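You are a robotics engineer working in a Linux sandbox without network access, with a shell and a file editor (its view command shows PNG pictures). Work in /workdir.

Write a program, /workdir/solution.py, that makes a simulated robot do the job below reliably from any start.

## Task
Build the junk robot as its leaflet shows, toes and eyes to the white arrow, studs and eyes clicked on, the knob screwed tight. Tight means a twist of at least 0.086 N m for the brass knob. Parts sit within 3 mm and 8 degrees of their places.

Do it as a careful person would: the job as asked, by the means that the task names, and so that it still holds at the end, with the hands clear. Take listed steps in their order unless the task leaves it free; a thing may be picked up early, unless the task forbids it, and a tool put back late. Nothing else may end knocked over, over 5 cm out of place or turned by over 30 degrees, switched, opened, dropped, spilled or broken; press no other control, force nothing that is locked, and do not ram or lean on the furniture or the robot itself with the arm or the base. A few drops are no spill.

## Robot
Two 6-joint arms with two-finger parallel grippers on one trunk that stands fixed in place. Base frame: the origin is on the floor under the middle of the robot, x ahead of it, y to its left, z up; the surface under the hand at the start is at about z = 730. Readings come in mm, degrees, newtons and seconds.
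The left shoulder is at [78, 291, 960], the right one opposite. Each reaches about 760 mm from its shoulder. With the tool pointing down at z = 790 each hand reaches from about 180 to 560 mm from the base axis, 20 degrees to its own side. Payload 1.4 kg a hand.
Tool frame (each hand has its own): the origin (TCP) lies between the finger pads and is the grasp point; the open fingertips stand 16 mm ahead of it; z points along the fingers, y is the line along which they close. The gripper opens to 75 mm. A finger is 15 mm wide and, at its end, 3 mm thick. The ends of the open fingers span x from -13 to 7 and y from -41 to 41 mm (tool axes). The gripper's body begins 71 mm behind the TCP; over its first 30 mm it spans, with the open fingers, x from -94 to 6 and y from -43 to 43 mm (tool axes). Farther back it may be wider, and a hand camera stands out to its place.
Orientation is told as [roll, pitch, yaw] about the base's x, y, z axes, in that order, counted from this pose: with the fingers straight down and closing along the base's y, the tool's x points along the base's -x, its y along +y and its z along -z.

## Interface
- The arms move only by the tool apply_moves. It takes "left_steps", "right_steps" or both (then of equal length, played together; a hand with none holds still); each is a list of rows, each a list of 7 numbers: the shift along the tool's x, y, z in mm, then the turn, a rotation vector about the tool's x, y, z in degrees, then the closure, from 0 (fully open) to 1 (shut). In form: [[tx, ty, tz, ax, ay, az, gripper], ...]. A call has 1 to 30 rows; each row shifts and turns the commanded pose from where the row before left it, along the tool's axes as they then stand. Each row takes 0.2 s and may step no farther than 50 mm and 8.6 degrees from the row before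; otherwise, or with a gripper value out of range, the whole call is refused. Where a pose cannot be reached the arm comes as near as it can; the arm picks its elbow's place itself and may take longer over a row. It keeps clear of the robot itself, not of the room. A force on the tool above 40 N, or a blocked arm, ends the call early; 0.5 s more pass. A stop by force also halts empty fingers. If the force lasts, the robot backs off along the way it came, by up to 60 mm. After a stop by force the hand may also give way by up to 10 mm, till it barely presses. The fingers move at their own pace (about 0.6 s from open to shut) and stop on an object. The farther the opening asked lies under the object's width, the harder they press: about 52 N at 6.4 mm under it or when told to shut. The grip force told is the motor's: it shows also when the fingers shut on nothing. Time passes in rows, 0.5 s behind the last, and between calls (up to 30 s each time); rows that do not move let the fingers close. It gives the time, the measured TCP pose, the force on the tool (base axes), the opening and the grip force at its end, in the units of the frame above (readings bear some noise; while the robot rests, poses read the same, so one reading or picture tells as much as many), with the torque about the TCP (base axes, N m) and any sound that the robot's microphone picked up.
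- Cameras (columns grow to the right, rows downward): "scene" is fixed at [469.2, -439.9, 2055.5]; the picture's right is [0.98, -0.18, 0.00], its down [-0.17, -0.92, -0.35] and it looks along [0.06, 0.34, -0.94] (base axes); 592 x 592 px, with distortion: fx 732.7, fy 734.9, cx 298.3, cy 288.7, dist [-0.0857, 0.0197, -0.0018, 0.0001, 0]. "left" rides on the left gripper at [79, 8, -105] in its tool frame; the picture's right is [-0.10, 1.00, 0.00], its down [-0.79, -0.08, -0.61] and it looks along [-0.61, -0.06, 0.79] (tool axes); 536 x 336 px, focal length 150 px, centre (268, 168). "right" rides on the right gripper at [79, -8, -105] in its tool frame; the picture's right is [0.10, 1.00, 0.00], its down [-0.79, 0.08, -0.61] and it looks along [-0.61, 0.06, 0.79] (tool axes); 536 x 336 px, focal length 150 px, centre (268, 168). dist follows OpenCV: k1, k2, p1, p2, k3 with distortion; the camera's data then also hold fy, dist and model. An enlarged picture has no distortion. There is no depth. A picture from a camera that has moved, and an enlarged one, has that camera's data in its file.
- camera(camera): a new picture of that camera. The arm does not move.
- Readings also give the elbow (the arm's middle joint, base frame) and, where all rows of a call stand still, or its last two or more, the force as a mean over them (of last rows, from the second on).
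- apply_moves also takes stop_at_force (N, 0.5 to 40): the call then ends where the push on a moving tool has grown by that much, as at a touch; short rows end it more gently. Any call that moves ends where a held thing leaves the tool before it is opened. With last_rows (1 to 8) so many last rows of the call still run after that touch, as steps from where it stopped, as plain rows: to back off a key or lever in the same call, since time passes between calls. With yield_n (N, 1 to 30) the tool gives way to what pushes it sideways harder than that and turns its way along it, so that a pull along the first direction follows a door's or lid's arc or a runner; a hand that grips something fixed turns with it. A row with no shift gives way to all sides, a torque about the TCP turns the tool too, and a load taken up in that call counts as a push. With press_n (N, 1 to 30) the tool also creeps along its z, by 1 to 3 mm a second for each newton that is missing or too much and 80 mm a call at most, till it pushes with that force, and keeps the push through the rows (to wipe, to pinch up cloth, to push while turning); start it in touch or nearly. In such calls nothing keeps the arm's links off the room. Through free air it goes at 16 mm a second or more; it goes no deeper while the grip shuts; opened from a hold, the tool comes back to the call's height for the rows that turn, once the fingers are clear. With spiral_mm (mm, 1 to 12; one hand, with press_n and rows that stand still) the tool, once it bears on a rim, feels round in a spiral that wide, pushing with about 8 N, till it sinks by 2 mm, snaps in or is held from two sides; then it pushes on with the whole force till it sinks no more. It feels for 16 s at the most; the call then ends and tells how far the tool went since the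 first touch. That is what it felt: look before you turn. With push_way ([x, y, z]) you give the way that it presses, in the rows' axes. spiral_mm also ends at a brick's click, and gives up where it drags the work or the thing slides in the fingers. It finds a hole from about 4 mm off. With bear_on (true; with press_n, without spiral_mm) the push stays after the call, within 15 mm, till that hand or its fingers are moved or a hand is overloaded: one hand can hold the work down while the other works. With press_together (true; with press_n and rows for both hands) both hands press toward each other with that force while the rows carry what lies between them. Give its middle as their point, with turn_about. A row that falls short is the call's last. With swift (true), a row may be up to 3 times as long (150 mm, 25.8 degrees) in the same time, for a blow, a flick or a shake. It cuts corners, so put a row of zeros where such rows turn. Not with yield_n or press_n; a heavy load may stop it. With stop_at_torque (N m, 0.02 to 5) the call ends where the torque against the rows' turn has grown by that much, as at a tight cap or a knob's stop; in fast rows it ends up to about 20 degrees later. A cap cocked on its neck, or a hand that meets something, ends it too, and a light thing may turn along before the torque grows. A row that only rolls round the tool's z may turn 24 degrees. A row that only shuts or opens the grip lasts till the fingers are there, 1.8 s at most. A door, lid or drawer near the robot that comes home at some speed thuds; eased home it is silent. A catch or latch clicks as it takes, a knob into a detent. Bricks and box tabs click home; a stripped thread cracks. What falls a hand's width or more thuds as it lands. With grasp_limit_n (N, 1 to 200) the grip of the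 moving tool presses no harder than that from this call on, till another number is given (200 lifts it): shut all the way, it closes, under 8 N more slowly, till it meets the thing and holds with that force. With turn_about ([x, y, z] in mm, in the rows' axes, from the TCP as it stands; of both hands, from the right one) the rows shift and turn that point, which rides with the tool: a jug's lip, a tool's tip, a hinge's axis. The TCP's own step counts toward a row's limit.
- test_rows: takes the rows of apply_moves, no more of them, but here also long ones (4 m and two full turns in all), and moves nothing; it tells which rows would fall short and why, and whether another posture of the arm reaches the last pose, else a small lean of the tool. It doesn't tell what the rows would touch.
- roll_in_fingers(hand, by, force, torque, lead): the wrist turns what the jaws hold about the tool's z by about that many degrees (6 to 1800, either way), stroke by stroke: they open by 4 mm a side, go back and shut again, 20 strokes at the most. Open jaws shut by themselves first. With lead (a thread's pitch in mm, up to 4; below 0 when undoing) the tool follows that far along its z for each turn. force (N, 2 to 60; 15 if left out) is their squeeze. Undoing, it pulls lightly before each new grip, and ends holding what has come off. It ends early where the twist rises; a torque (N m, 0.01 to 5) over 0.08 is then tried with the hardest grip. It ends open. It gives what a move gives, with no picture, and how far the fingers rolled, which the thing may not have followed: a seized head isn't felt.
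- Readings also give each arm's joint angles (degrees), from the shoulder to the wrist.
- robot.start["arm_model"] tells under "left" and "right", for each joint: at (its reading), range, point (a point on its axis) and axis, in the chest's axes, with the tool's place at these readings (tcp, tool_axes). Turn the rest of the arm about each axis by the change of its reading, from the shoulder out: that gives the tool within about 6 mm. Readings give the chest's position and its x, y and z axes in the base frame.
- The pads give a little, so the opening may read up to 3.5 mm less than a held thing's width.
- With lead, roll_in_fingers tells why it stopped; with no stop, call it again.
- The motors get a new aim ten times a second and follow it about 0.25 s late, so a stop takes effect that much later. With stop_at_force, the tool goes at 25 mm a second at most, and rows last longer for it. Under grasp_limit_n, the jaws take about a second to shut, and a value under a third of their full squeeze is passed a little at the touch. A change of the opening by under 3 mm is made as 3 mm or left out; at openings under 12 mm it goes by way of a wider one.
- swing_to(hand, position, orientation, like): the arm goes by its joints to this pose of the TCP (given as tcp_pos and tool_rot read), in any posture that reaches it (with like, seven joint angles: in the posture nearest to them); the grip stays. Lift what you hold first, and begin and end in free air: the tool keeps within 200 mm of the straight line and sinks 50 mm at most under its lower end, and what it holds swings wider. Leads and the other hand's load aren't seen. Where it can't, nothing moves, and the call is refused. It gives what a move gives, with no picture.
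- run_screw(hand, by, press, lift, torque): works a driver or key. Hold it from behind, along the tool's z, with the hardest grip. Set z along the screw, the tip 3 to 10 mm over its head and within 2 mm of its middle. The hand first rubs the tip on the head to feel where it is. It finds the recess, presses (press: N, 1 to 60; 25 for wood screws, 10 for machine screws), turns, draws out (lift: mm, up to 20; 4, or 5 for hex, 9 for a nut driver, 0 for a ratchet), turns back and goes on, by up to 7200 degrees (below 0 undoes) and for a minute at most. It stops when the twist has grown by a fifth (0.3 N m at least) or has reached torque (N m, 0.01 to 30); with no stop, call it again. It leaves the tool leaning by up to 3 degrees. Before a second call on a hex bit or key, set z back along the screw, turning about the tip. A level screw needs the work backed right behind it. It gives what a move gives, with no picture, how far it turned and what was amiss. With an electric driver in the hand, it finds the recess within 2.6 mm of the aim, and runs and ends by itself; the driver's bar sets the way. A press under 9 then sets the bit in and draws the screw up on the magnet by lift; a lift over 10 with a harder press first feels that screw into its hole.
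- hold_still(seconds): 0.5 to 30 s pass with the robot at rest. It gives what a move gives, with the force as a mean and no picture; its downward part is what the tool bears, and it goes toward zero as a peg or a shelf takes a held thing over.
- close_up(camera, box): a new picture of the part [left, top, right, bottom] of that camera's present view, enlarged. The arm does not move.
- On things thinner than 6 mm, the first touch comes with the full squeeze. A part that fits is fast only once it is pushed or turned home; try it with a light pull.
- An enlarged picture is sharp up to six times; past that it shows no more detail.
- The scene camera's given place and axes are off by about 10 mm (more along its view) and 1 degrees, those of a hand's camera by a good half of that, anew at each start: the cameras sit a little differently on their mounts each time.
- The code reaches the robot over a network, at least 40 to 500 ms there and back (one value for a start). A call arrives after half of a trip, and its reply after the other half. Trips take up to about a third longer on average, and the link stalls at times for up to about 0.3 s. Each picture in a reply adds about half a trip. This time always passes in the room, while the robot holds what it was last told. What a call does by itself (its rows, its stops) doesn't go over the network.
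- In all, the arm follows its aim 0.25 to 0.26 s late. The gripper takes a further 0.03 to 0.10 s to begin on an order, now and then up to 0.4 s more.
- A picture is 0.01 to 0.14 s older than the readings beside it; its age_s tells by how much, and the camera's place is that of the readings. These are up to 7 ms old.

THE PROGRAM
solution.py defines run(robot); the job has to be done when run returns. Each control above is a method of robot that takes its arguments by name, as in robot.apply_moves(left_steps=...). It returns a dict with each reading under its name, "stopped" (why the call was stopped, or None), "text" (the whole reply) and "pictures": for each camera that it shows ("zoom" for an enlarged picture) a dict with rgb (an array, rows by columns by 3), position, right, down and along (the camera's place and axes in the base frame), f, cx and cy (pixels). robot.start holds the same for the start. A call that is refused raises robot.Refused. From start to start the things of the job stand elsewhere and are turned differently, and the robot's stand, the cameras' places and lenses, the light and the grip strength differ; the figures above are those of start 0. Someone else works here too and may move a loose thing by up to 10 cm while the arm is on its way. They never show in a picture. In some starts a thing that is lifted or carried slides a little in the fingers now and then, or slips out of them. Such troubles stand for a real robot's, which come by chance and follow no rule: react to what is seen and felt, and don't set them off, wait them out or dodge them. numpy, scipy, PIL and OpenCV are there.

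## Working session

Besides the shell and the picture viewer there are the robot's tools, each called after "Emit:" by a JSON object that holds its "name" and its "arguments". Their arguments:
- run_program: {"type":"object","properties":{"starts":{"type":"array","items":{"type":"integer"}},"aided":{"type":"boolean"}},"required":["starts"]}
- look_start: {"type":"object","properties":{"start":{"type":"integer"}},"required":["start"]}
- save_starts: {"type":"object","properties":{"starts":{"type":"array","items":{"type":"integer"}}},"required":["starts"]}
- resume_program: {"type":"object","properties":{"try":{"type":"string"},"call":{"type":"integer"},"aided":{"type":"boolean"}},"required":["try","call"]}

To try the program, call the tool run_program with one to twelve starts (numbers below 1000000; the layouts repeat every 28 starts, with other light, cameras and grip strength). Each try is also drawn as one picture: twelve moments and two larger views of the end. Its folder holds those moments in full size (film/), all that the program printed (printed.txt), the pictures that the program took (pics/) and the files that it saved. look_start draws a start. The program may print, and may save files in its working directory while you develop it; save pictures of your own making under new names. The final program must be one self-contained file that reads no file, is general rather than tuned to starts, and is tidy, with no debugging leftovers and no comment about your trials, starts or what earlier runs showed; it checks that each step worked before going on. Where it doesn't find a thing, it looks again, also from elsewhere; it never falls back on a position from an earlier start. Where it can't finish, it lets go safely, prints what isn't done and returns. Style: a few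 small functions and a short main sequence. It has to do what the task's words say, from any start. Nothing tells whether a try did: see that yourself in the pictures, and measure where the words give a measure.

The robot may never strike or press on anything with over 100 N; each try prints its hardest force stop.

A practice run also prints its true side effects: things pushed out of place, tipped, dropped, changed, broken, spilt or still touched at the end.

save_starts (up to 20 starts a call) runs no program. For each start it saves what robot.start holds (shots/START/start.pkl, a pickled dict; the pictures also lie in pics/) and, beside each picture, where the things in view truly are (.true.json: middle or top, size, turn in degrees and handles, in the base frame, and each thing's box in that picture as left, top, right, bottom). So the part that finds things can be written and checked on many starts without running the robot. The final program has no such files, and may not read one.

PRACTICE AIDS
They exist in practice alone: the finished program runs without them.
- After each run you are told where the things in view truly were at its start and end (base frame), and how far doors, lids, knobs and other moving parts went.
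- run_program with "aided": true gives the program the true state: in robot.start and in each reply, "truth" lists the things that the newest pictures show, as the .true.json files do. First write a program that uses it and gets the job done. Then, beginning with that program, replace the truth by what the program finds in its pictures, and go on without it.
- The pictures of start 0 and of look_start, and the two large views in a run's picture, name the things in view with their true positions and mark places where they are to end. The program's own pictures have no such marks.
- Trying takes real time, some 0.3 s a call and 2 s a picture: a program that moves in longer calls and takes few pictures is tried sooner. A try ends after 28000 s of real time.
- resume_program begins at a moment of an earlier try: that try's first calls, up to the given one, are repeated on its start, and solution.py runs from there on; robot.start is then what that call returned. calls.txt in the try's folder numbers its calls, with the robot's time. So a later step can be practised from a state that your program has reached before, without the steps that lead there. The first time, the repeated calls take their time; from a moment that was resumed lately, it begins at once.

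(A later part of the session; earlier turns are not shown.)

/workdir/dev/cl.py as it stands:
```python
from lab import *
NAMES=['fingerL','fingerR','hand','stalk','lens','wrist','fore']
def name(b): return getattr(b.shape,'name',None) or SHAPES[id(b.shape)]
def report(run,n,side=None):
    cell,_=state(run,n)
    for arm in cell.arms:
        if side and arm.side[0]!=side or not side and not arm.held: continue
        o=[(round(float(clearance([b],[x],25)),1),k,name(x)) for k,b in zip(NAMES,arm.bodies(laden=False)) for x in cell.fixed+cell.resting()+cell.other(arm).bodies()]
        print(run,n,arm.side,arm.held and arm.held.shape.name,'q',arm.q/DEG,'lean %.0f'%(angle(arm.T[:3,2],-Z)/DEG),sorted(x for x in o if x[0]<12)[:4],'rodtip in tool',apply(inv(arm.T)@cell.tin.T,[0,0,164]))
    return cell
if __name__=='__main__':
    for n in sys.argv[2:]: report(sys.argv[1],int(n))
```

```bash
cd /workdir/dev; cat src/9c_seat.py; cat lab.py
```

```text
# ---------------------------------------------------------------- putting parts on

def look_at_work(cell, arm, seat):
    """Measure, with both hands' cameras, where the held part's hole is from the tip of the peg."""
    def attempt(slip):
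        if slip:
            part.T = slipped(arm, *slip)
            fit(views, [part], {part: slipping(arm, 1.3)}, cell.screens(), (24, 10, 5))
        scores = fit(views, bodies, free, cell.screens(), (10, 5, 3, 3))
        return 0.7 * scores[0] + 0.3 * scores[1] - 0.03 * bool(slip)

    part, watcher = arm.held, cell.other(arm)
    views = [a.camera.view(part.T[:3, 3], 55 if part.shape is TIN else 34) for a in (arm, watcher)]
    bodies = [part, seat.host] + cell.built(seat.host)
    if fit(views[:1], [part], {part: slipping(arm, 0.4)}, cell.screens(), (12, 5, 3))[0] < 0.3:
        check_hold(cell, arm)
    swivel = {cell.head: flat(0.01, 8)} if seat.host is cell.head else {}
    fit(views, bodies, {arm.camera: spread(0.8, 0.25)} | swivel, cell.screens(), (35, 12, 6) if swivel else (20, 6))
    free = {part: spread(0.5, 0.4 if part.shape is TIN else 1), arm.camera: spread(0.5, 0.1),
            watcher.camera: spread(0.8, 0.1), cell.head if swivel else cell.stand: flat(0.01, 0.7)}
    score = keep_best(list(free), attempt, SLIPS, 0.52)
    arm.believe_camera()
    log("  work", score, seat.from_tip(part), np.cross(seat.at()[:3, 2], part.T[:3, 2]) / DEG, arm.force)
    snap("work", cell, views, bodies)
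    return seat.from_tip(part)


def squared(part, seat, out):
    """The pose on the seat's axis that is nearest to how the part is turned now."""
    T = seat.at(out)
    return T @ pose(rot(Z * heading((inv(T) @ part.T)[:, 0]))) if part.shape.swing else T


def bring(cell, grip, seat):
    """Carry the held part to just off the tip of its peg. Returns how far out it is to be let go."""
    arm, part = grip.arm, grip.arm.held
    cost, turn, release = mountings(cell, grip, part, seat)
    log("  mounting", cost, release)
    if turn is None:
        raise Trouble(f"the {part.shape.name} cannot be seated as it is held")
    postures = [arm.solve(seat.at(out) @ turn @ grip.local) for out in (seat.peg + 12, release)]
    if turn[2, 2] < 0:
        part.T = part.shape.flipped(part.T, Y)
    tip = seat.at(seat.peg)[:3, 3]
    travel(cell, cell.other(arm), watching(cell, arm, postures, tip))
    travel(cell, arm, postures[0])
    move(cell, cell.other(arm), watching(cell, arm, postures, tip))
    check_hold(cell, arm)
    for a in cell.arms:
        locate_hand(cell, a, tip)
    return release


def line_up(cell, arm, seat):
    """Trim the wrist until a stroke of one joint takes the held part onto the peg. Returns that stroke for a mm."""
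    part = arm.held
    holes = [-19 * X, 19 * X] if part.shape is TIN else [0 * X]
    for n in range(7):
        at, before, axis = look_at_work(cell, arm, seat), arm.q, seat.at()[:3, 2]
        stroke, way = arm.stroke(arm.q, arm.hold[:3, 3], -axis)
        if n < 3 and (norm(at[:2]) > 9 or at[2] > 20 or angle(axis, part.T[:3, 2]) > 2.5 * DEG):
            arm.go(shift(-13 * way) @ squared(part, seat, seat.peg) @ inv(arm.hold), 8)
            continue
        goal = arm.solve(squared(part, seat, seat.peg - 0.5) @ inv(arm.hold)) - stroke * max(at[2], 6)
        arm.trim(arm.tool(goal), apply(arm.hold, holes), way, 0.35 + 0.2 * (n > 0), 4)
        if arm.q is before:
            break
    return stroke


def on_peg(seat, at):
    return at[2] < (-2 if seat.kind is KNOB else -3.5) and norm(at[:2]) < 3.5 - at[2] / 15


def thread(cell, arm, seat):
    """Start the held part onto its peg."""
    for _ in range(4):
        stroke, at = line_up(cell, arm, seat), seat.from_tip(arm.held)
        for extra in (0, 0.5, 2):
            arm.glide([arm.q + stroke * (at[2] + min(seat.peg - 1.5, 8) + extra)], 4, False)
            before, at = at, look_at_work(cell, arm, seat)
            if on_peg(seat, at):
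                return
            if norm(at[:2]) > 1.3 + abs(at[2]) / 5 or at[2] > before[2] - 1:
                break
        arm.glide([arm.q - stroke * (14 - at[2])], 6, False)
    raise Trouble(f"the {seat.kind.name} does not go onto its peg")


def slide(cell, arm, seat, release):
    """Move the held part along its peg until it is about so far out."""
    wanted = release + {EYEBALL: 2.8, KNOB: 8}.get(seat.kind, 1 if seat.level else 5)
    for most, beyond in ((20, 3), (99, 4), (15, 7), (15, 10)):
        at = seat.from_tip(arm.held)
        out = seat.peg + at[2]
        if out > wanted and on_peg(seat, at):
            if seat.kind is EYEBALL:
                arm.glide([arm.q + arm.stroke(arm.q, arm.hold[:3, 3], -seat.at()[:3, 2])[0] * (out - 1.5)], 4, False)
            else:
                arm.go(squared(arm.held, seat, max(wanted - beyond, out - most)) @ inv(arm.hold), 6, free=False)
            look_at_work(cell, arm, seat)
    if seat.kind in (SHOE, HEAD):
        arm.trim(seat.at() @ inv(arm.hold), apply(arm.hold, [20 * X, -20 * X]), Z, 0.8, 100)


def drive_home(cell, arm, seat, release):
    """Work the held part down its peg as its kind needs it."""
    with suppress(Trouble):
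        if seat.kind is not STUD:
            return slide(cell, arm, seat, release)
        for force in (24, 34):
            if not arm.clicks:
                arm.push(-Z * force, arm.hold[:3, 3])


def leave(cell, arm, seat):
    """Let go of the held part on its peg."""
    seat.part, seat.fast = arm.held, seat.kind in (STUD, EYEBALL) and arm.clicks > 0
    out = np.clip(seat.peg + seat.from_tip(arm.held)[2], 0, seat.peg if seat.level or seat.kind is KNOB else 1.5)
    let_go(cell, arm, seat.host)
    withdraw(cell, arm)
    seat.part.T = squared(seat.part, seat, out) if seat.kind.plain else seat.at(out)


def press(cell, seat):
    """Click a stud home under the fingertips."""
    def cost(arm, T):
        poses = shift(Z * 22) @ T, T
        return arm.strain(np.array(poses)).mean() + (1 + T[2, 2]) + max(4 * np.exp(-tip_room(cell, arm, P, stud) / 3) for P in poses)

    stud = seat.part
    trials = [(arm, fingertip_on(arm, apply(stud.T, 12 * Z), RANDOM.uniform(0, 60))) for arm in cell.arms * 150]
    arm, T = min(trials, key=lambda t: cost(*t))
    if cost(arm, T) > 4:
        raise Trouble("no hand can press the stud")
    T, arm.clicks = hover(cell, arm, stud, T), 0
    arm.go(shift(-2 * Z) @ T, 5, free=False)
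    for force in (24, 31, 36):
        if not arm.clicks:
            arm.push(-Z * force, Z * 16)
    seat.fast, seat.pressed = arm.clicks > 0, True
    log("  pressed", arm.clicks, apply(inv(stud.T), apply(arm.T, Z * 16)))
    snap("press", cell, [arm.camera.view(stud.centre, 40)], [stud])
    arm.go(shift(Z * 22) @ T, 8)


def pinch(cell, seat):
    """Click an eye home by squeezing it and the head between the fingers."""
    head, middle = cell.head, apply(seat.local, -12 * Z)
    grips = [Grip(arm, tool_on(middle, bearing, lean), 49) for arm in cell.arms for bearing in (90, 270) for lean in range(-90, 91, 5)]
    costs = [grip.arm.strain(shift(Z * 25) @ head.T @ grip.local) for grip in grips]
    costs = [cost + (crowding(cell, grip, head.T, head) if cost < np.inf else 0) for cost, grip in zip(costs, grips)]
    if min(costs) == np.inf:
        raise Trouble("no hand can pinch the eye")
    grip = grips[np.argmin(costs)]
    reach_for(cell, grip, head)
    grip.arm.clicks = 0
    grip.arm.grip(0, grasp_limit_n=FIRM)
    log("  pinch", grip.arm.side, min(costs), grip.arm.gap)
    seat.fast, seat.pressed = grip.arm.clicks > 0, abs(grip.arm.gap - 45.3) < 0.9
    grip.arm.grip(66)
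    withdraw(cell, grip.arm)


def twirl(grip, knob, turn, squeeze, pace, limit):
    """Give the knob one stroke. Returns whether the twist reached the limit."""
    arm, reached = grip.arm, False
    arm.trim(knob.T @ grip.local, [Z * 12], Z, 2, 2.5)
    arm.grip(0, grasp_limit_n=squeeze)
    try:
        arm.circle(knob.T[:3, 3], turn, pace, -1.3 * turn, stop_at_torque=limit)
    except Trouble as trouble:
        log("  stop", squeeze, trouble)
        reached = "torque" in str(trouble)
    arm.grip(grip.width + 16)
    done = heading((inv(knob.T) @ arm.T @ inv(grip.local))[:, 0])
    log("  stroke", squeeze, done / DEG)
    arm.glide([arm.solve(knob.T @ pose(rot(Z * t)) @ grip.local) for t in np.linspace(done, 0, 6)[1:]], 38)
    return reached


def screw(cell, seat):
    """Run the knob down in a light grip until it sinks no more, then tighten it in short firm strokes."""
    knob, outs, stops = seat.part, [np.inf] * 3, 0
    grip, turn = turning_grip(cell, knob, -130 * DEG)
    reach_for(cell, grip, knob)
    while len(outs) < 6 or outs[-1] < outs[-3] + turn / 20:
        reached = twirl(grip, knob, turn, 8, 32, 0.1)
        measure(cell, grip.arm, knob, 1.0)
        outs.append(seat.peg + seat.from_tip(knob)[2])
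        log("  out", outs[-1])
        if reached and outs[-1] < 2:
            break
    for squeeze in (16, 20, 24, 28, 28, 28):
        if stops < 2 and outs[-1] < 3:
            stops += twirl(grip, knob, max(turn, -45 * DEG), squeeze, 10, TIGHT)
            measure(cell, grip.arm, knob, 1.0)
    seat.fast = stops == 2
    withdraw(cell, grip.arm)


def put_on(cell, grip, seat):
    """Take the held part onto its peg and leave it there."""
    arm, release = grip.arm, bring(cell, grip, seat)
    thread(cell, arm, seat)
    drive_home(cell, arm, seat, release)
    at = seat.from_tip(arm.held)
    if seat.kind is not STUD and not arm.clicks and not on_peg(seat, at * [0.6, 0.6, 2]):
        arm.go(shift(seat.at()[:3, 2] * (14 - at[2])) @ arm.T, 6, free=False)
        raise Trouble(f"the {seat.kind.name} has come off its peg")
    leave(cell, arm, seat)


def misfit(cell, seat):
    """Look at the part on a seat: how far out along the peg it is, and by how much it is turned."""
    def attempt(start):
        body.T = seat.at(start[0]) @ pose(rot(Z * start[1] * DEG))
        free = {body: spread_in(body.T, [0.3, 0.3, 1.5], [1, 1, 6])} | {view.camera: spread(0.2, 0.03) for view in views}
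        return fit(views, [body] + built, free, reaches=(18, 6, 3))[0] * np.sqrt(colour_match(views, body, built))

    part, body, built = seat.part, Body(seat.kind, None), cell.built(seat.part)
    spins = [0] if seat.kind.plain or seat.kind is TIN else [0, -15, 15, -35, 35]
    for outs in [[0]] + [np.arange(0, seat.peg + 2, 4)] * 2:
        middle, views = apply(seat.at(np.mean(outs)), part.shape.centre), []
        for _ in range(2):
            views.append(look_at(cell, middle, part.shape.radius + 18 + max(outs) / 2, part, views))
        for view in views:
            keep_best([view.camera], lambda doubt: fit([view], built, {view.camera: doubt * spread(0.6, 0.15)}, [part],
                                                       (10 * doubt, 6, 3)).sum() - doubt / 50, (1, 3))
        starts = [(out, spin) for out in outs for spin in spins]
        score = keep_best([body] + [view.camera for view in views], attempt, starts, 0.55)
        off = inv(seat.at()) @ body.T
        log("  seat", score, off[:3, 3], rotvec(off[:3, :3]) / DEG)
        snap("seat", cell, views, [body] + built)
        if score > 0.33:
            part.T = seat.at(off[2, 3] * (seat.level or off[2, 3] > HOME)) @ pose(rot(Z * heading(off[:, 0]) * (part is not cell.tin)))
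            return off[2, 3], 0 if part.shape.plain else heading(off[:, 0])
    search_for(cell, seat)
    raise Trouble(f"the {seat.kind.name} does not show on its peg")


def search_for(cell, seat):
    """Free a seat if its part is found to lie elsewhere."""
    part, local, known = seat.part, seat.part.local, len(cell.loose(seat.kind))
    part.carrier = part.local = None
    try:
        look_round(cell, [seat.kind])
    finally:
        if part.T is not None and len(cell.loose(seat.kind)) > known:
            seat.part, seat.pressed = None, False
        else:
            part.carrier, part.local = seat.host, local


def adjust(cell, seat):
    """Take hold of a part on its peg again and move it home."""
    grips = free_grips(cell, seat.part, 6)
    if not grips:
        raise Trouble(f"the {seat.kind.name} cannot be reached on its peg")
    grip = min(grips, key=lambda g: g[0])[1]
    pick(cell, grip, seat.part)
    drive_home(cell, grip.arm, seat, 0)
    leave(cell, grip.arm, seat)


def fetch(cell, seat):
    """Get a part for a seat into a hand, so held that it can be put on."""
    for _ in range(8):
        if cell.changed:
            look_round(cell, [seat.kind])
        part, grip, place = next_move(cell, seat)
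        if grip is None:
            bring_near(cell, part)
            continue
        lift(cell, grip, part)
        if place is None:
            return grip
        lay_down(cell, grip.arm, place)
    raise Trouble(f"no way to take the {seat.kind.name}")


def prepare(cell, seat):
    """Arrange the work for a seat. The stand is turned for the eyes early, as the head covers the lid that turns it."""
    if seat.kind is TIN:
        gather(cell)
    elif seat.kind in (STUD, COG, LIMB):
        turn_stand(cell, best_turn(cell, seat))
    elif seat.kind is COLLAR:
        turn_stand(cell, best_turn(cell, Seat(EYEBALL, cell.tin, (0, -18, 105), 7, FRONT)))


def mount(cell, seat):
    """Bring a part onto a seat and see to it that it is home."""
    finish = {STUD: press, EYEBALL: pinch, KNOB: screw}.get(seat.kind, adjust)
    if cell.changed:
        look_round(cell, [seat.kind])
    if not seat.part:
        prepare(cell, seat)
        put_on(cell, fetch(cell, seat), seat)
        if finish is not adjust and not seat.fast:
            finish(cell, seat)
    for _ in range(4):
        if seat.fast:
            seat.part.T = squared(seat.part, seat, 0)
            return
        out, turn = misfit(cell, seat)
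        if out < HOME and abs(turn) < 4.5 * DEG if finish is adjust else seat.pressed and out < 0.7:
            return
        finish(cell, seat)
        if seat.kind is HEAD:
            cell.seats[-1].fast = False
    raise Trouble(f"the {seat.kind.name} is not home")


def set_down(cell, arm):
    """Lay the held part on the board: as it should lie or, failing that, as it is held."""
    holds = [(0, Grip(arm, inv(arm.hold), arm.gap))]
    for rests in (None, [DOWN @ arm.hold[:3, :3]]):
        grip, place = way_aside(cell, arm.held, holds, rests)
        if grip:
            return lay_down(cell, arm, place)
    raise Trouble(f"no free place for the {arm.held.shape.name}")


def free_hands(cell):
    """Let go safely of whatever the hands still hold."""
    for arm in cell.arms:
        if arm.opening == 0:
            arm.grip(0)
            if arm.held and arm.gap < 2:
                arm.held.carrier = arm.held.local = arm.held = None
            if arm.held is cell.stand:
                let_go(cell, arm)
            elif arm.held:
                set_down(cell, arm)
            else:
                arm.grip(arm.gap + 14)


"""dev harness: call counting, checkpoints, overlays"""
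from dv import *
import traceback,io
cv2.setNumThreads(1)
SHAPES={id(v):k for k,v in vars(main).items() if isinstance(v,Shape)}
class Bot:
    cap=limit=1e9
    def __init__(s,robot): s._r=robot;s.n=0;s.start=robot.start;s.Refused=robot.Refused;s.clock=0;s.last=None
    def __getattr__(s,name):
        def f(**k):
            if s.n>s.limit or time.time()-T0>s.cap: raise Stop()
            s.n+=1
            try: r=getattr(s._r,name)(**k)
            except s.Refused: _log('REFUSED',name);raise
            s.clock=r.get('clock',s.clock);s.last=r
            for l in r['text'].split('\n'):
                if any(w in l.lower() for w in('sound','heard','click','thud','crack','short','meet')): _log('SOUND',l[:200])
            return r
        return f
BOT=None;OUT=None
class Pk(pickle.Pickler):
    def persistent_id(s,o): return 'bot' if isinstance(o,Bot) else SHAPES.get(id(o)) if isinstance(o,Shape) else None
class Un(pickle.Unpickler):
    def persistent_load(s,k): return BOT if k=='bot' else getattr(main,k)
def ckpt(*o):
    Pk(open(f'ck{BOT.n}.pkl','wb')).dump((BOT.n,o));_log(f'== ckpt clock {BOT.clock:.0f} cpu {time.process_time():.0f} real {time.time()-T0:.0f}')
def load(path):
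    n,o=Un(open(path,'rb')).load()
    if BOT: BOT.n=n
    return o
def begin(robot):
    global BOT,T0;BOT=Bot(robot);T0=time.time();os.makedirs('ov',exist_ok=True);os.makedirs('st',exist_ok=True);return BOT
def _snap(tag,cell,views,bodies):
    Image.fromarray(np.hstack([label(draw(v,bodies,cell.screens())[:336],f'{BOT.n} {tag}') for v in views])).save(f'ov/{BOT.n:04}_{tag}.jpg',quality=88)
def _log(*a): print(f'#{BOT.n if BOT else 0}',*[np.round(x,2) if isinstance(x,(float,np.floating,np.ndarray)) else x for x in a],flush=True,file=OUT)
main.snap=snap=_snap;main.log=log=_log
def pack(v): return dict(rgb=v.rgb,f=v.f,cx=v.middle[0]+.5,cy=v.middle[1]+.5,T=v.camera.T.copy(),cam=v.camera.name,gain=v.camera.gain.copy())

_play,_glide=Arm.play,Arm.glide
def _rec(x): pickle.dump(x,open('moves.pkl','ab'))
def play(s,commands,**o):
    q,t=s.q,s.told;r=_play(s,commands,**o)
    _rec(dict(n=BOT.n,side=s.side,q0=q,told=t,cmd=np.array(commands),q1=s.q,f=s.force,m=r[s.side+'_moment'],held=s.held and s.held.shape.name,o=o,by=sys._getframe(1).f_code.co_name,goal=getattr(s,'_goal',None),lead=s.lead.copy(),stopped=r['stopped']));s._goal=None
    return r
def glide(s,way,*a,**o):
    s._goal=(way[-1],a,o);return _glide(s,way,*a,**o)
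Arm.play,Arm.glide=play,glide
def resume(robot,path):
    global CELL;begin(robot);cell,seats=load('/workdir/runs/'+path);CELL=cell
    return cell,seats

_zoom=Camera.zoom;CELL=None
_init=Cell.__init__
def init(s,r):
    global CELL;_init(s,r);CELL=s
Cell.__init__=init
class Pk2(Pk):
    def persistent_id(s,o): return 'Z' if isinstance(o,np.ndarray) and o.size>50000 else Pk.persistent_id(s,o)
def zoom(s,*a):
    v=_zoom(s,*a)
    if CELL and os.path.isdir('st'):
        Pk2(open(f'st/{BOT.n}.pkl','wb')).dump((CELL,s.name,v.f,v.middle,cv2.imencode('.png',v.rgb)[1].tobytes()))
    return v
Camera.zoom=zoom
def state(run,*ns,frozen=False):
    """cell as it was at the last of these pictures, and the views"""
    o=[Un(open(f'/workdir/runs/{run}/st/{n}.pkl','rb')).load() for n in ns];cell=o[-1][0]
    cam=lambda c,name:next(x for x in [c.scene]+[a.camera for a in c.arms] if x.name==name)
    return cell,[View(dict(rgb=cv2.imdecode(np.frombuffer(png,np.uint8),1),f=f,cx=m[0]+.5,cy=m[1]+.5),cam(c if frozen else cell,name)) for c,name,f,m,png in o]


class Stop(BaseException): pass
def whole(robot,path=None,which=None,cap=115):
    """the whole job with checkpoints; the long log goes to log.txt"""
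    global OUT;import resource
    OUT=open('log.txt','w');notes=[];Bot.cap=cap*60
    def say(*a): _log('!!',*a);notes.append(f'#{BOT.n} '+' '.join(map(str,a)).replace('Trying again: ','').replace('the ','')[:48])
    main.print=say;done=0
    try:
        if path: cell,seats=resume(robot,path)
        else: cell=Cell(begin(robot));seats=cell.seats;get_ready(cell);ckpt(cell,seats)
        for s in agenda(seats) if which is None else [seats[i] for i in which]:
            _log('==== seat',seats.index(s),s.kind.name);Bot.limit=BOT.n+500
            try: persist(cell,mount,s);done+=1
            except (Trouble,Stop):
                say('GAVE UP',s.kind.name);Bot.limit=1e9;cell.changed=True
                if s.kind not in (STUD,COG,LIMB,EYEBALL) or seats[-1].part or time.time()-T0>Bot.cap: break
            ckpt(cell,seats)
        persist(cell,park)
    except Stop: notes.append('TIME CAP')
    except Exception: traceback.print_exc(file=OUT);OUT.flush();notes.append(traceback.format_exc(limit=-1)[-300:])
    print('; '.join(notes)[-500:]);print(f'done {done} cpu {time.process_time():.0f} real {time.time()-T0:.0f} MB {resource.getrusage(0).ru_maxrss//1024}')
def moves(run):
    f=open(f'/workdir/runs/{run}/moves.pkl','rb');o={}
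    try:
        while 1: m=pickle.load(f);o[m['n']]=m
    except EOFError: return o
```

```bash
cd /workdir; cat dev/lg.sh; cat dev/sweep.py; cat dev/t_work.py
```

```text
#!/bin/bash
# lg.sh RUN a b : log lines between calls a and b
awk -v a=$2 -v b=$3 '/^#/{n=substr($1,2)+0} n>=a && n<=b' /workdir/runs/$1/log.txt | sed -E 's/ +/ /g; s/\[ /[/g; s/ \]/]/g' | cut -c1-${4:-170}
"""sweep.py RUN state a b : least clearances along logged moves"""
from cl import *
def sweep(run,n0,a,b):
    ns=sorted(int(os.path.basename(f)[:-4]) for f in glob.glob(f'../runs/{run}/st/*.pkl'));n0=max(n for n in ns if n<=n0)
    cell,_=state(run,n0);M=moves(run)
    for n in range(a,b+1):
        if n not in M: continue
        m=M[n];arm=cell.arms[m['side']=='right'];oth=cell.other(arm);oq=next((M[k]['q1'] for k in range(n,0,-1) if k in M and M[k]['side']==oth.side));o={}
        path=np.vstack([m['q0'],m['cmd'][:-3] if m['by']=='glide' else m['q1'],m['q1']])
        for i,q in enumerate(path):
            bs=arm.bodies(q,GAP,laden=bool(m['held']));nm=NAMES[:5]+['load']*(len(bs)>7)+NAMES[5:]
            for k,bb in zip(nm,bs):
                for x in [arm.trunk]+cell.fixed+cell.resting()+oth.bodies(oq,laden=False):
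                    if norm(x.centre-bb.centre)<x.shape.radius+bb.shape.radius+40:
                        c=clearance([bb],[x],25)+bb.berth+x.berth
                        if c<14: o[k,name(x)]=min(o.get((k,name(x)),(99,0)),(round(float(c),1),i))
        print(n,m['side'][0],m['by'],len(path),m['held'],(m['q1']/DEG).round(),'miss %.0f'%(abs(m['q1']-m['goal'][0]).max()/DEG) if m['goal'] else '',m['f'],sorted((v,k) for k,v in o.items())[:3])
if __name__=='__main__':
    GAP=float(sys.argv[5]) if len(sys.argv)>5 else None
    sweep(sys.argv[1],*map(int,sys.argv[2:5]))
"""replay look_at_work on stored pictures"""
from lab import *
import re
out=[];main.log=lambda *a:out.append(a);main.snap=lambda *a:None
def upgrade(cell):
    if len(cell.fixed)==5:
        t=cell.fixed.pop(0)
        for a in cell.arms: a.trunk,a.berth,a.mishaps,a.astray=t,18,[],False
def replay(run,n,i):
    cell,views=state(run,n-1,n);upgrade(cell);seat=leaflet(cell)[i];arm=next(a for a in cell.arms if a.held)
    for v in views: v.camera.view=lambda *a,v=v:v
    look_at_work(cell,arm,seat);return cell,views,arm
if __name__=='__main__':
  for s in sys.argv[1].split(','):
    run=f'029_start{s}';i=None;k=0
    for l in open(f'/workdir/runs/{run}/log.txt'):
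        if m:=re.search(r'==== seat (\d+)',l): i=int(m[1])
        if ' mounting ' in l: k=0
        if (m:=re.match(r'#(\d+) +work (\[.*?\]) (\[.*?\])',l)) and i in eval(sys.argv[2]):
            k+=1
            if k!=2: continue
            try: t=time.process_time();replay(run,int(m[1]),i)
            except Exception as e: print(s,i,m[1],'ERR',repr(e)[:60]);continue
            old=np.array(m[3][1:-1].split(),float);print(s,i,m[1],m[2],round(out[-1][1],2),(out[-1][2]-old).round(1),'%.1fs'%(time.process_time()-t))
```

```bash
cd /workdir; for r in runs/030_start*; do echo "== $r"; grep -E '!!' $r/log.txt | cut -c1-110 | head -24; grep -E 'ckpt' $r/log.txt | tail -1; done
```

```text
== runs/030_start14
#735 !! Trying again: the shoulder stud is not home
#875 !! Trying again: the left arm falls short
#1489 == ckpt clock 2702 cpu 239 real 4692
== runs/030_start15
#936 !! Trying again: the right arm falls short
#1056 !! Trying again: the eye does not lie as expected
#1116 !! Trying again: no eye is in sight
#1198 !! Trying again: the eye does not lie as expected
#1257 !! Trying again: no eye is in sight
#1311 !! Trying again: no eye is in sight
#1367 !! Trying again: no eye is in sight
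#1427 !! Trying again: no eye is in sight
#1459 !! Trying again: stopped in row 10 (right hand): the held thing left the tool; the commanded pose is now
#1459 !! GAVE UP eye
#1459 == ckpt clock 2757 cpu 305 real 3823
== runs/030_start16
#18 !! Trying again: the left camera does not find the board
#18 !! Trying again: the left camera does not find the board
#18 !! Trying again: the left camera does not find the board
#18 !! Trying again: the left camera does not find the board
#18 !! Trying again: the left camera does not find the board
#18 !! Trying again: the left camera does not find the board
#18 !! Trying again: the left camera does not find the board
#18 !! Trying again: the left camera does not find the board
    else: cell=Cell(begin(robot));seats=cell.seats;get_ready(cell);ckpt(cell,seats)
== runs/030_start17
#489 !! Trying again: the china bead does not lie as expected
#579 !! Trying again: the china bead does not lie as expected
#1130 !! Trying again: the shoulder stud does not go onto its peg
#1237 !! Trying again: the shoulder stud does not go onto its peg
#1337 !! Trying again: the shoulder stud does not go onto its peg
#1443 !! Trying again: the shoulder stud does not go onto its peg
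#1532 !! GAVE UP shoulder stud
#1584 !! Trying again: no place from which to watch
#1615 !! Trying again: no place from which to watch
#1652 !! Trying again: no place from which to watch
#1686 !! Trying again: no place from which to watch
#1718 !! Trying again: no place from which to watch
#1751 !! Trying again: no place from which to watch
#1782 !! Trying again: no place from which to watch
#1816 !! Trying again: no place from which to watch
#1816 !! GAVE UP red cog
#1929 !! Trying again: stopped in row 10 (right hand): the force on the tool passed its limit at 40 N (the rea
#1930 !! Trying again: no free place for the spring arm
#2239 !! Trying again: the eye does not lie as expected
#2278 !! Trying again: the eye is not between the fingers
#2525 !! Trying again: no place from which to watch
#2556 !! Trying again: no place from which to watch
#2587 !! Trying again: no place from which to watch
#2793 !! Trying again: the eye is out of reach
#3011 == ckpt clock 5118 cpu 401 real 6176
== runs/030_start18
#770 !! Trying again: the shoulder stud does not go onto its peg
#1282 !! Trying again: stopped in row 30 (left hand): the arm was blocked (hand on something outside); the com
#1833 !! GAVE UP brass knob
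#1533 == ckpt clock 2464 cpu 265 real 3547
== runs/030_start19
#560 !! Trying again: the shoulder stud does not lie as expected
#809 !! Trying again: no shoulder stud is in sight
#868 !! Trying again: no shoulder stud is in sight
#926 !! Trying again: no shoulder stud is in sight
#980 !! Trying again: the shoulder stud does not lie as expected
#1038 !! Trying again: no shoulder stud is in sight
#1094 !! Trying again: no shoulder stud is in sight
#1152 !! Trying again: no shoulder stud is in sight
#1310 !! GAVE UP shoulder stud
#1625 !! Trying again: the spice tin does not lie as expected
#1666 !! Trying again: the spice tin is not between the fingers
#1776 !! Trying again: the spice tin does not show on its peg
#1943 !! Trying again: no spice tin is in sight
#2030 !! Trying again: the eye does not lie as expected
#2119 !! GAVE UP spice tin
#1618 == ckpt clock 3025 cpu 347 real 3106
== runs/030_start20
#353 !! Trying again: the china bead does not lie as expected
#480 !! Trying again: the spring arm does not lie as expected
#756 !! Trying again: the shoulder stud does not go onto its peg
#1255 !! Trying again: the eye does not show on its peg
#1334 !! Trying again: the eye does not show on its peg
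#1418 !! Trying again: the eye does not show on its peg
#1498 !! Trying again: the eye does not show on its peg
#1575 !! Trying again: the eye does not show on its peg
#1626 !! GAVE UP eye
#2100 == ckpt clock 3858 cpu 386 real 6354
== runs/030_start21
#785 !! Trying again: the spring arm does not go onto its peg
#1689 == ckpt clock 3041 cpu 249 real 5788
== runs/030_start22
#286 !! Trying again: the copper shoe does not show on its peg
#366 !! Trying again: the copper shoe does not show on its peg
#454 !! Trying again: the copper shoe does not show on its peg
#538 !! Trying again: the copper shoe does not show on its peg
#622 !! Trying again: the copper shoe does not show on its peg
#653 !! GAVE UP copper shoe
#152 == ckpt clock 269 cpu 53 real 308
== runs/030_start23
#128 !! Trying again: the copper shoe cannot be seated as it is held
#161 !! Trying again: stopped in row 6 (left hand): the held thing left the tool; the commanded pose is now th
#621 !! Trying again: the shoulder stud does not lie as expected
#663 !! Trying again: the shoulder stud does not show on its peg
#785 !! Trying again: the shoulder stud does not go onto its peg
#892 !! Trying again: the shoulder stud does not go onto its peg
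#1016 !! Trying again: the shoulder stud does not go onto its peg
#1056 !! GAVE UP shoulder stud
#1118 !! Trying again: the right arm falls short
#1283 !! Trying again: the spring arm does not lie as expected
#1561 !! Trying again: the eye does not lie as expected
#1725 !! Trying again: the eye does not show on its peg
#1779 !! Trying again: the eye does not show on its peg
#1947 !! Trying again: no way to take the eye
#1984 !! Trying again: the eye is out of reach
#1996 !! Trying again: the eye is out of reach
#2006 !! Trying again: the eye is out of reach
#2016 !! Trying again: the eye is out of reach
#2016 !! GAVE UP eye
#2348 !! GAVE UP brass knob
#2138 == ckpt clock 3590 cpu 318 real 4663
```

```bash
cd /workdir/dev; bash lg.sh 030_start22 150 290 150; ls ../runs/030_start22/ov | sed -n 1,40p | tr '\n' ' '; cat mont.py
```

```text
#152 tried 17 [('shoe', 0.6, 0), ('shoe', 0.6, 0), ('shoe', 0.6, 0), ('shoe', 0.6, 0), ('shoe', 0.5, 177), ('shoe', 0.49, 177)]
#152 examined copper shoe 0.6 [428.03 -23.23 748.59] [-0. -0.17 0.44]
#152 == ckpt clock 269 cpu 53 real 308
#152 ==== seat 0 copper shoe
#152 plan 0.88
#152 take copper shoe left lean 45.0 [428.03 -23.23 748.15]
#157 sees 0.58 0.7 [-0.13 0.14 0. 0. 0. 0.31]
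#159 sees 0.56 0.62 [0.16 0.31 0. 0. 0. 0.12]
#160 trim 0 [0.64 -0.45 0.33]
#161 gap 22.8 24.0 [0.8 0.2 0.5]
#163 hold 0.43 [-2.87 0. 1.81 -0.18 0.28 -0.1]
#163 mounting 0.56 0
#171 hold 0.45 [-0.3 -0.04 0.44 -0.67 -0.31 -0.83]
#175 work 0.31 [-1.56 -4.5 15.89] [-2.6 0.56 0.] [0.2 -0.4 -0.3]
#178 work 0.37 [3.22 0.26 10.36] [0.89 -0.01 -0.] [-1.6 0.3 -0.4]
#180 trim 2 [-0.82 -0.06 -2.32]
#182 work 0.42 [3.85 -1.13 11.14] [0.3 -0.39 -0.] [-0.5 0.8 -0.8]
#187 trim 5 [-0.6 -0.08 -1.56]
#189 work 0.41 [3.75 -1.24 11.19] [-0.05 -0.3 -0.] [-0.7 -0.9 0.]
#193 trim 4 [-0.26 -0.37 -1.24]
#195 work 0.4 [5.18 -1.3 10.91] [-0.1 -0.28 -0.] [-0.7 0.3 -0.7]
#196 trim 1 [-0.74 0.1 -1.29]
#198 work 0.38 [1.54 -1.41 11.55] [-0.55 0.1 0.] [-1.1 0.6 -0.4]
#199 trim 1 [0.04 -0.15 -1.35]
#201 work 0.41 [3.93 -0.8 11.8] [-0.22 -0.28 -0.] [0.2 0. -0.5]
#202 trim 1 [-0.31 0.51 -1.59]
#205 work 0.38 [-0.2 1.79 -6.2] [-0.07 2.6 0.] [0.9 0.9 0.5]
#208 work 0.37 [2.47 -0.92 -24.98] [0.31 -1.48 -0.] [-2.1 -1. -0.2]
#211 work 0.36 [9.44 -5.02 -65.04] [0.63 -2.01 -0.] [-2.7 -1.9 7.5]
#220 trim failed 9 [-9.73 -0.34 -24.44]
#228 seat 0.1 [-0.07 0.06 0.46] [1.27 0.82 10.14]
#232 seat 0.11 [-0. -0.06 0.76] [0.89 1.15 9.51]
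#236 seat 0.11 [0.14 -0.11 0.56] [1.01 0.62 8.84]
#286 !! Trying again: the copper shoe does not show on its peg
0090_hand.jpg 0093_hand.jpg 0094_exam.jpg 0096_hand.jpg 0099_hand.jpg 0100_exam.jpg 0102_hand.jpg 0105_hand.jpg 0106_exam.jpg 0108_hand.jpg 0111_hand.jpg 0112_exam.jpg 0114_hand.jpg 0116_hand.jpg 0117_exam.jpg 0119_hand.jpg 0122_hand.jpg 0123_exam.jpg 0124_hand.jpg 0127_hand.jpg 0128_exam.jpg 0130_hand.jpg 0133_hand.jpg 0134_exam.jpg 0136_hand.jpg 0139_hand.jpg 0140_exam.jpg 0142_hand.jpg 0145_hand.jpg 0148_hand.jpg 0151_hand.jpg 0152_exam.jpg 0156_hand.jpg 0157_see.jpg 0159_see.jpg 0163_hold.jpg 0171_hold.jpg 0172_hand.jpg 0173_hand.jpg 0175_work.jpg import sys
from PIL import Image
def mont(files,out,cols=3,scale=1.0):
    ims=[Image.open(f).convert('RGB') if isinstance(f,str) else Image.fromarray(f) for f in files]
    if scale!=1: ims=[i.resize((int(i.width*scale),int(i.height*scale)),Image.LANCZOS) for i in ims]
    w=max(i.width for i in ims);h=max(i.height for i in ims)
    rows=(len(ims)+cols-1)//cols
    M=Image.new('RGB',(w*cols,h*rows))
    for k,i in enumerate(ims): M.paste(i,((k%cols)*w,(k//cols)*h))
    M.save(out)
if __name__=='__main__':
    mont(sys.argv[4:],sys.argv[1],int(sys.argv[2]),float(sys.argv[3]))
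```

```bash
cd /workdir/runs/030_start22/ov; python3 /workdir/dev/mont.py /tmp/m.png 1 1.0 0182_work.jpg 0201_work.jpg 0211_work.jpg 0228_seat.jpg
```

```text
(no output)
```

View /tmp/m.png

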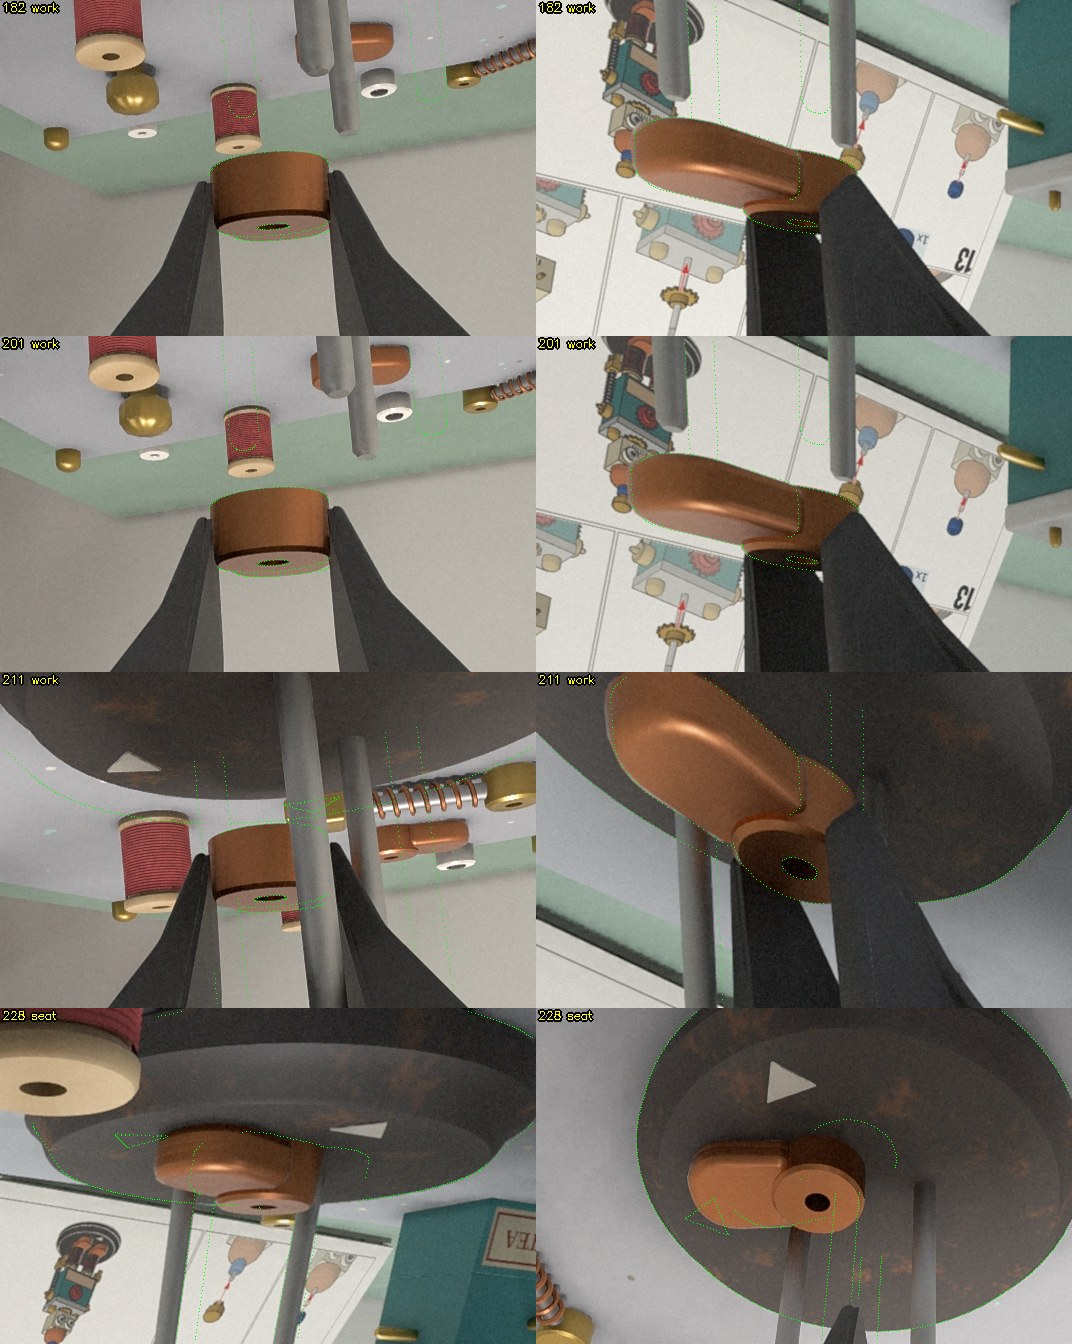

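```bash
cd /workdir/dev; grep -B1 -E "found iron" ../runs/030_start*/log.txt ../runs/029_start*/log.txt | grep -v '^--' | cut -c9-150; grep -E "examined iron" ../runs/030_start*/log.txt | cut -c1-150; cat t_find.py; cat t_yaw.py
```

```text
030_start14/log.txt-#24   marks [25.51  3.11]
030_start14/log.txt:#24 found iron stand 0.68 [459.43 108.44 791.1 ] 0.0 True
030_start15/log.txt-#23   marks [22.19  8.37]
030_start15/log.txt:#23 found iron stand 0.64 [458.49 156.74 791.1 ] 0.0 True
030_start17/log.txt-#23   marks [24.85  3.46]
030_start17/log.txt:#23 found iron stand 0.67 [548.36 151.45 791.1 ] 0.0 True
030_start18/log.txt-#22   marks [24.49  3.69]
030_start18/log.txt:#22 found iron stand 0.62 [470.72  84.81 791.1 ] 0.0 True
030_start19/log.txt-#24   marks [23.87  7.36]
030_start19/log.txt:#24 found iron stand 0.67 [457.67 120.08 791.1 ] 0.0 True
030_start20/log.txt-#21   marks [25.29  7.85]
030_start20/log.txt:#21 found iron stand 0.68 [453.52 108.57 791.1 ] 0.0 True
030_start21/log.txt-#25   marks [23.04  0.64]
030_start21/log.txt:#25 found iron stand 0.67 [441.01 108.68 791.1 ] 0.0 True
030_start22/log.txt-#24   marks [11.1   4.69]
030_start22/log.txt:#24 found iron stand 0.44 [494.56 186.77 791.1 ] 0.0 False
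030_start23/log.txt-#23   marks [13.08  3.13]
030_start23/log.txt:#23 found iron stand 0.61 [493.7  116.84 791.1 ] 0.0 True
029_start0/log.txt-#24 found spice tin 0.68 [651.79   2.69 760.1 ] 0.0 True
029_start0/log.txt:#24 found iron stand 0.56 [518.28  30.25 791.1 ] 0.0 True
029_start1/log.txt-#23 found spice tin 0.66 [598.31  74.73 760.1 ] 0.0 True
029_start1/log.txt:#23 found iron stand 0.65 [465.36 102.23 791.1 ] 0.0 True
029_start2/log.txt-#23 board [0.74]
029_start2/log.txt:#23 found iron stand 0.62 [429.11 102.92 791.1 ] 0.0 True
029_start3/log.txt-#26 found spice tin 0.7 [640.43 104.99 760.1 ] 0.0 True
029_start3/log.txt:#26 found iron stand 0.68 [507.02 132.6  791.1 ] 0.0 True
029_start4/log.txt-#24 found spice tin 0.62 [585.79 141.34 760.1 ] 0.0 True
029_start4/log.txt:#24 found iron stand 0.58 [433.07 181.04 791.1 ] 0.0 True
029_start5/log.txt-#26 found spice tin 0.66 [585.92  80.66 760.1 ] 0.0 True
029_start5/log.txt:#26 found iron stand 0.65 [431.97 101.73 791.1 ] 0.0 True
029_start8/log.txt-#24 board [0.7]
029_start8/log.txt:#24 found iron stand 0.67 [465.53 114.59 791.1 ] 0.0 True
029_start9/log.txt-#24 found spice tin 0.65 [597.76 110.53 760.1 ] 0.0 True
029_start9/log.txt:#24 found iron stand 0.6 [463.38 133.32 791.1 ] 0.0 True
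from dv import *
main.log=lambda *a:LOG.append(a)
class Fake:
    def __init__(s,L): s.start=L['start'];s.tiles=[p for p,T in L['tiles']]
    def close_up(s,camera,box):
        d=s.start['pictures']['scene'];u=(np.reshape(box,(2,2))-[d['cx'],d['cy']])/d['f'];m=u.mean(0);u=u/(1+d['dist'][0]*(m@m))
        f=592/(u[1,0]-u[0,0]);c=-u[0]*f;im=np.zeros((592,592,3),np.uint8);im[:]=(80,105,90)
        for p in s.tiles:
            k=f/p['f'];M=np.array([[k,0,c[0]-.5-k*(p['cx']-.5)],[0,k,c[1]-.5-k*(p['cy']-.5)]])
            cv2.warpAffine(cv2.GaussianBlur(p['rgb'],(0,0),max(.01,.5*(1/k-1))),M,(592,592),im,cv2.INTER_LINEAR,cv2.BORDER_TRANSPARENT)
        return {'pictures':{'zoom':dict(rgb=im,f=f,cx=c[0],cy=c[1])}}
ims=[]
for k in map(int,sys.argv[1:]):
    LOG=[];L=pickle.load(open(f'../runs/006_start{k}/log.pkl','rb'));t=time.process_time();cell=Cell(Fake(L));find_board(cell)
    for a in cell.arms: a.q=np.array([75*a.sign,-10,15,70,0,0])*DEG
    align_scene(cell);print(k,'cpu %.1f'%(time.process_time()-t),cell.board.T[:3,3],LOG[0],'missing',[p.shape.name for p in cell.parts if p.T is None])
    print('  ',' '.join('%s %.2f/%d'%(l[1].split()[-1] if 'bead' not in l[1] and 'tin' not in l[1] else l[1].split()[0],l[2],l[4]) for l in LOG[1:]))
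    for p in cell.parts:
        ims.append(label(draw(cell.scene.view(p.centre,100),[p],cell.screens(),crop=78,fitto=1.25),'') if p.T is not None else np.zeros((78,78,3),np.uint8))
mont(ims,'../tmp/a.png',20)
from t_plan import *
np.set_printoptions(precision=1,suppress=True,linewidth=220)
for k in eval(sys.argv[1]):
    cell=world(k);seats=leaflet(cell);st=cell.stand;T0=st.T;print(k,st.centre)
    rows=[]
    for n,s in enumerate(seats):
        if s.level or n in(1,13):
            tools,w,sorts=catalogue(s.kind);i=np.unique(sorts,return_index=True)[1];i=i[(tools[i,2,2]<-.55)&(tools[i,2,0]<0.01)&(w[i]==w[0])]
            row=[]
            for yaw in range(-120,41,10):
                st.T=pose(rot(Z*yaw*DEG),T0[:3,3])
                c=sorted((c,j,a.side) for a in cell.arms for c,j in zip(seat_costs(a,tools[i],s).min(0),i))[:10]
                b=min((mountings(cell,Grip(cell.arms[a=='right'],tools[j],w[j]),None,s)[0],a) for _,j,a in c)
                row.append(f'{b[0]:.1f}{b[1][0]}')
            print(f'{s.kind.name[-4:]:5}',*row)
        p=cell.loose(s.kind)[0];p.T=s.at();p.attach(s.host)
print('yaw  ',*[f'{y:4}' for y in range(-120,41,10)])
```

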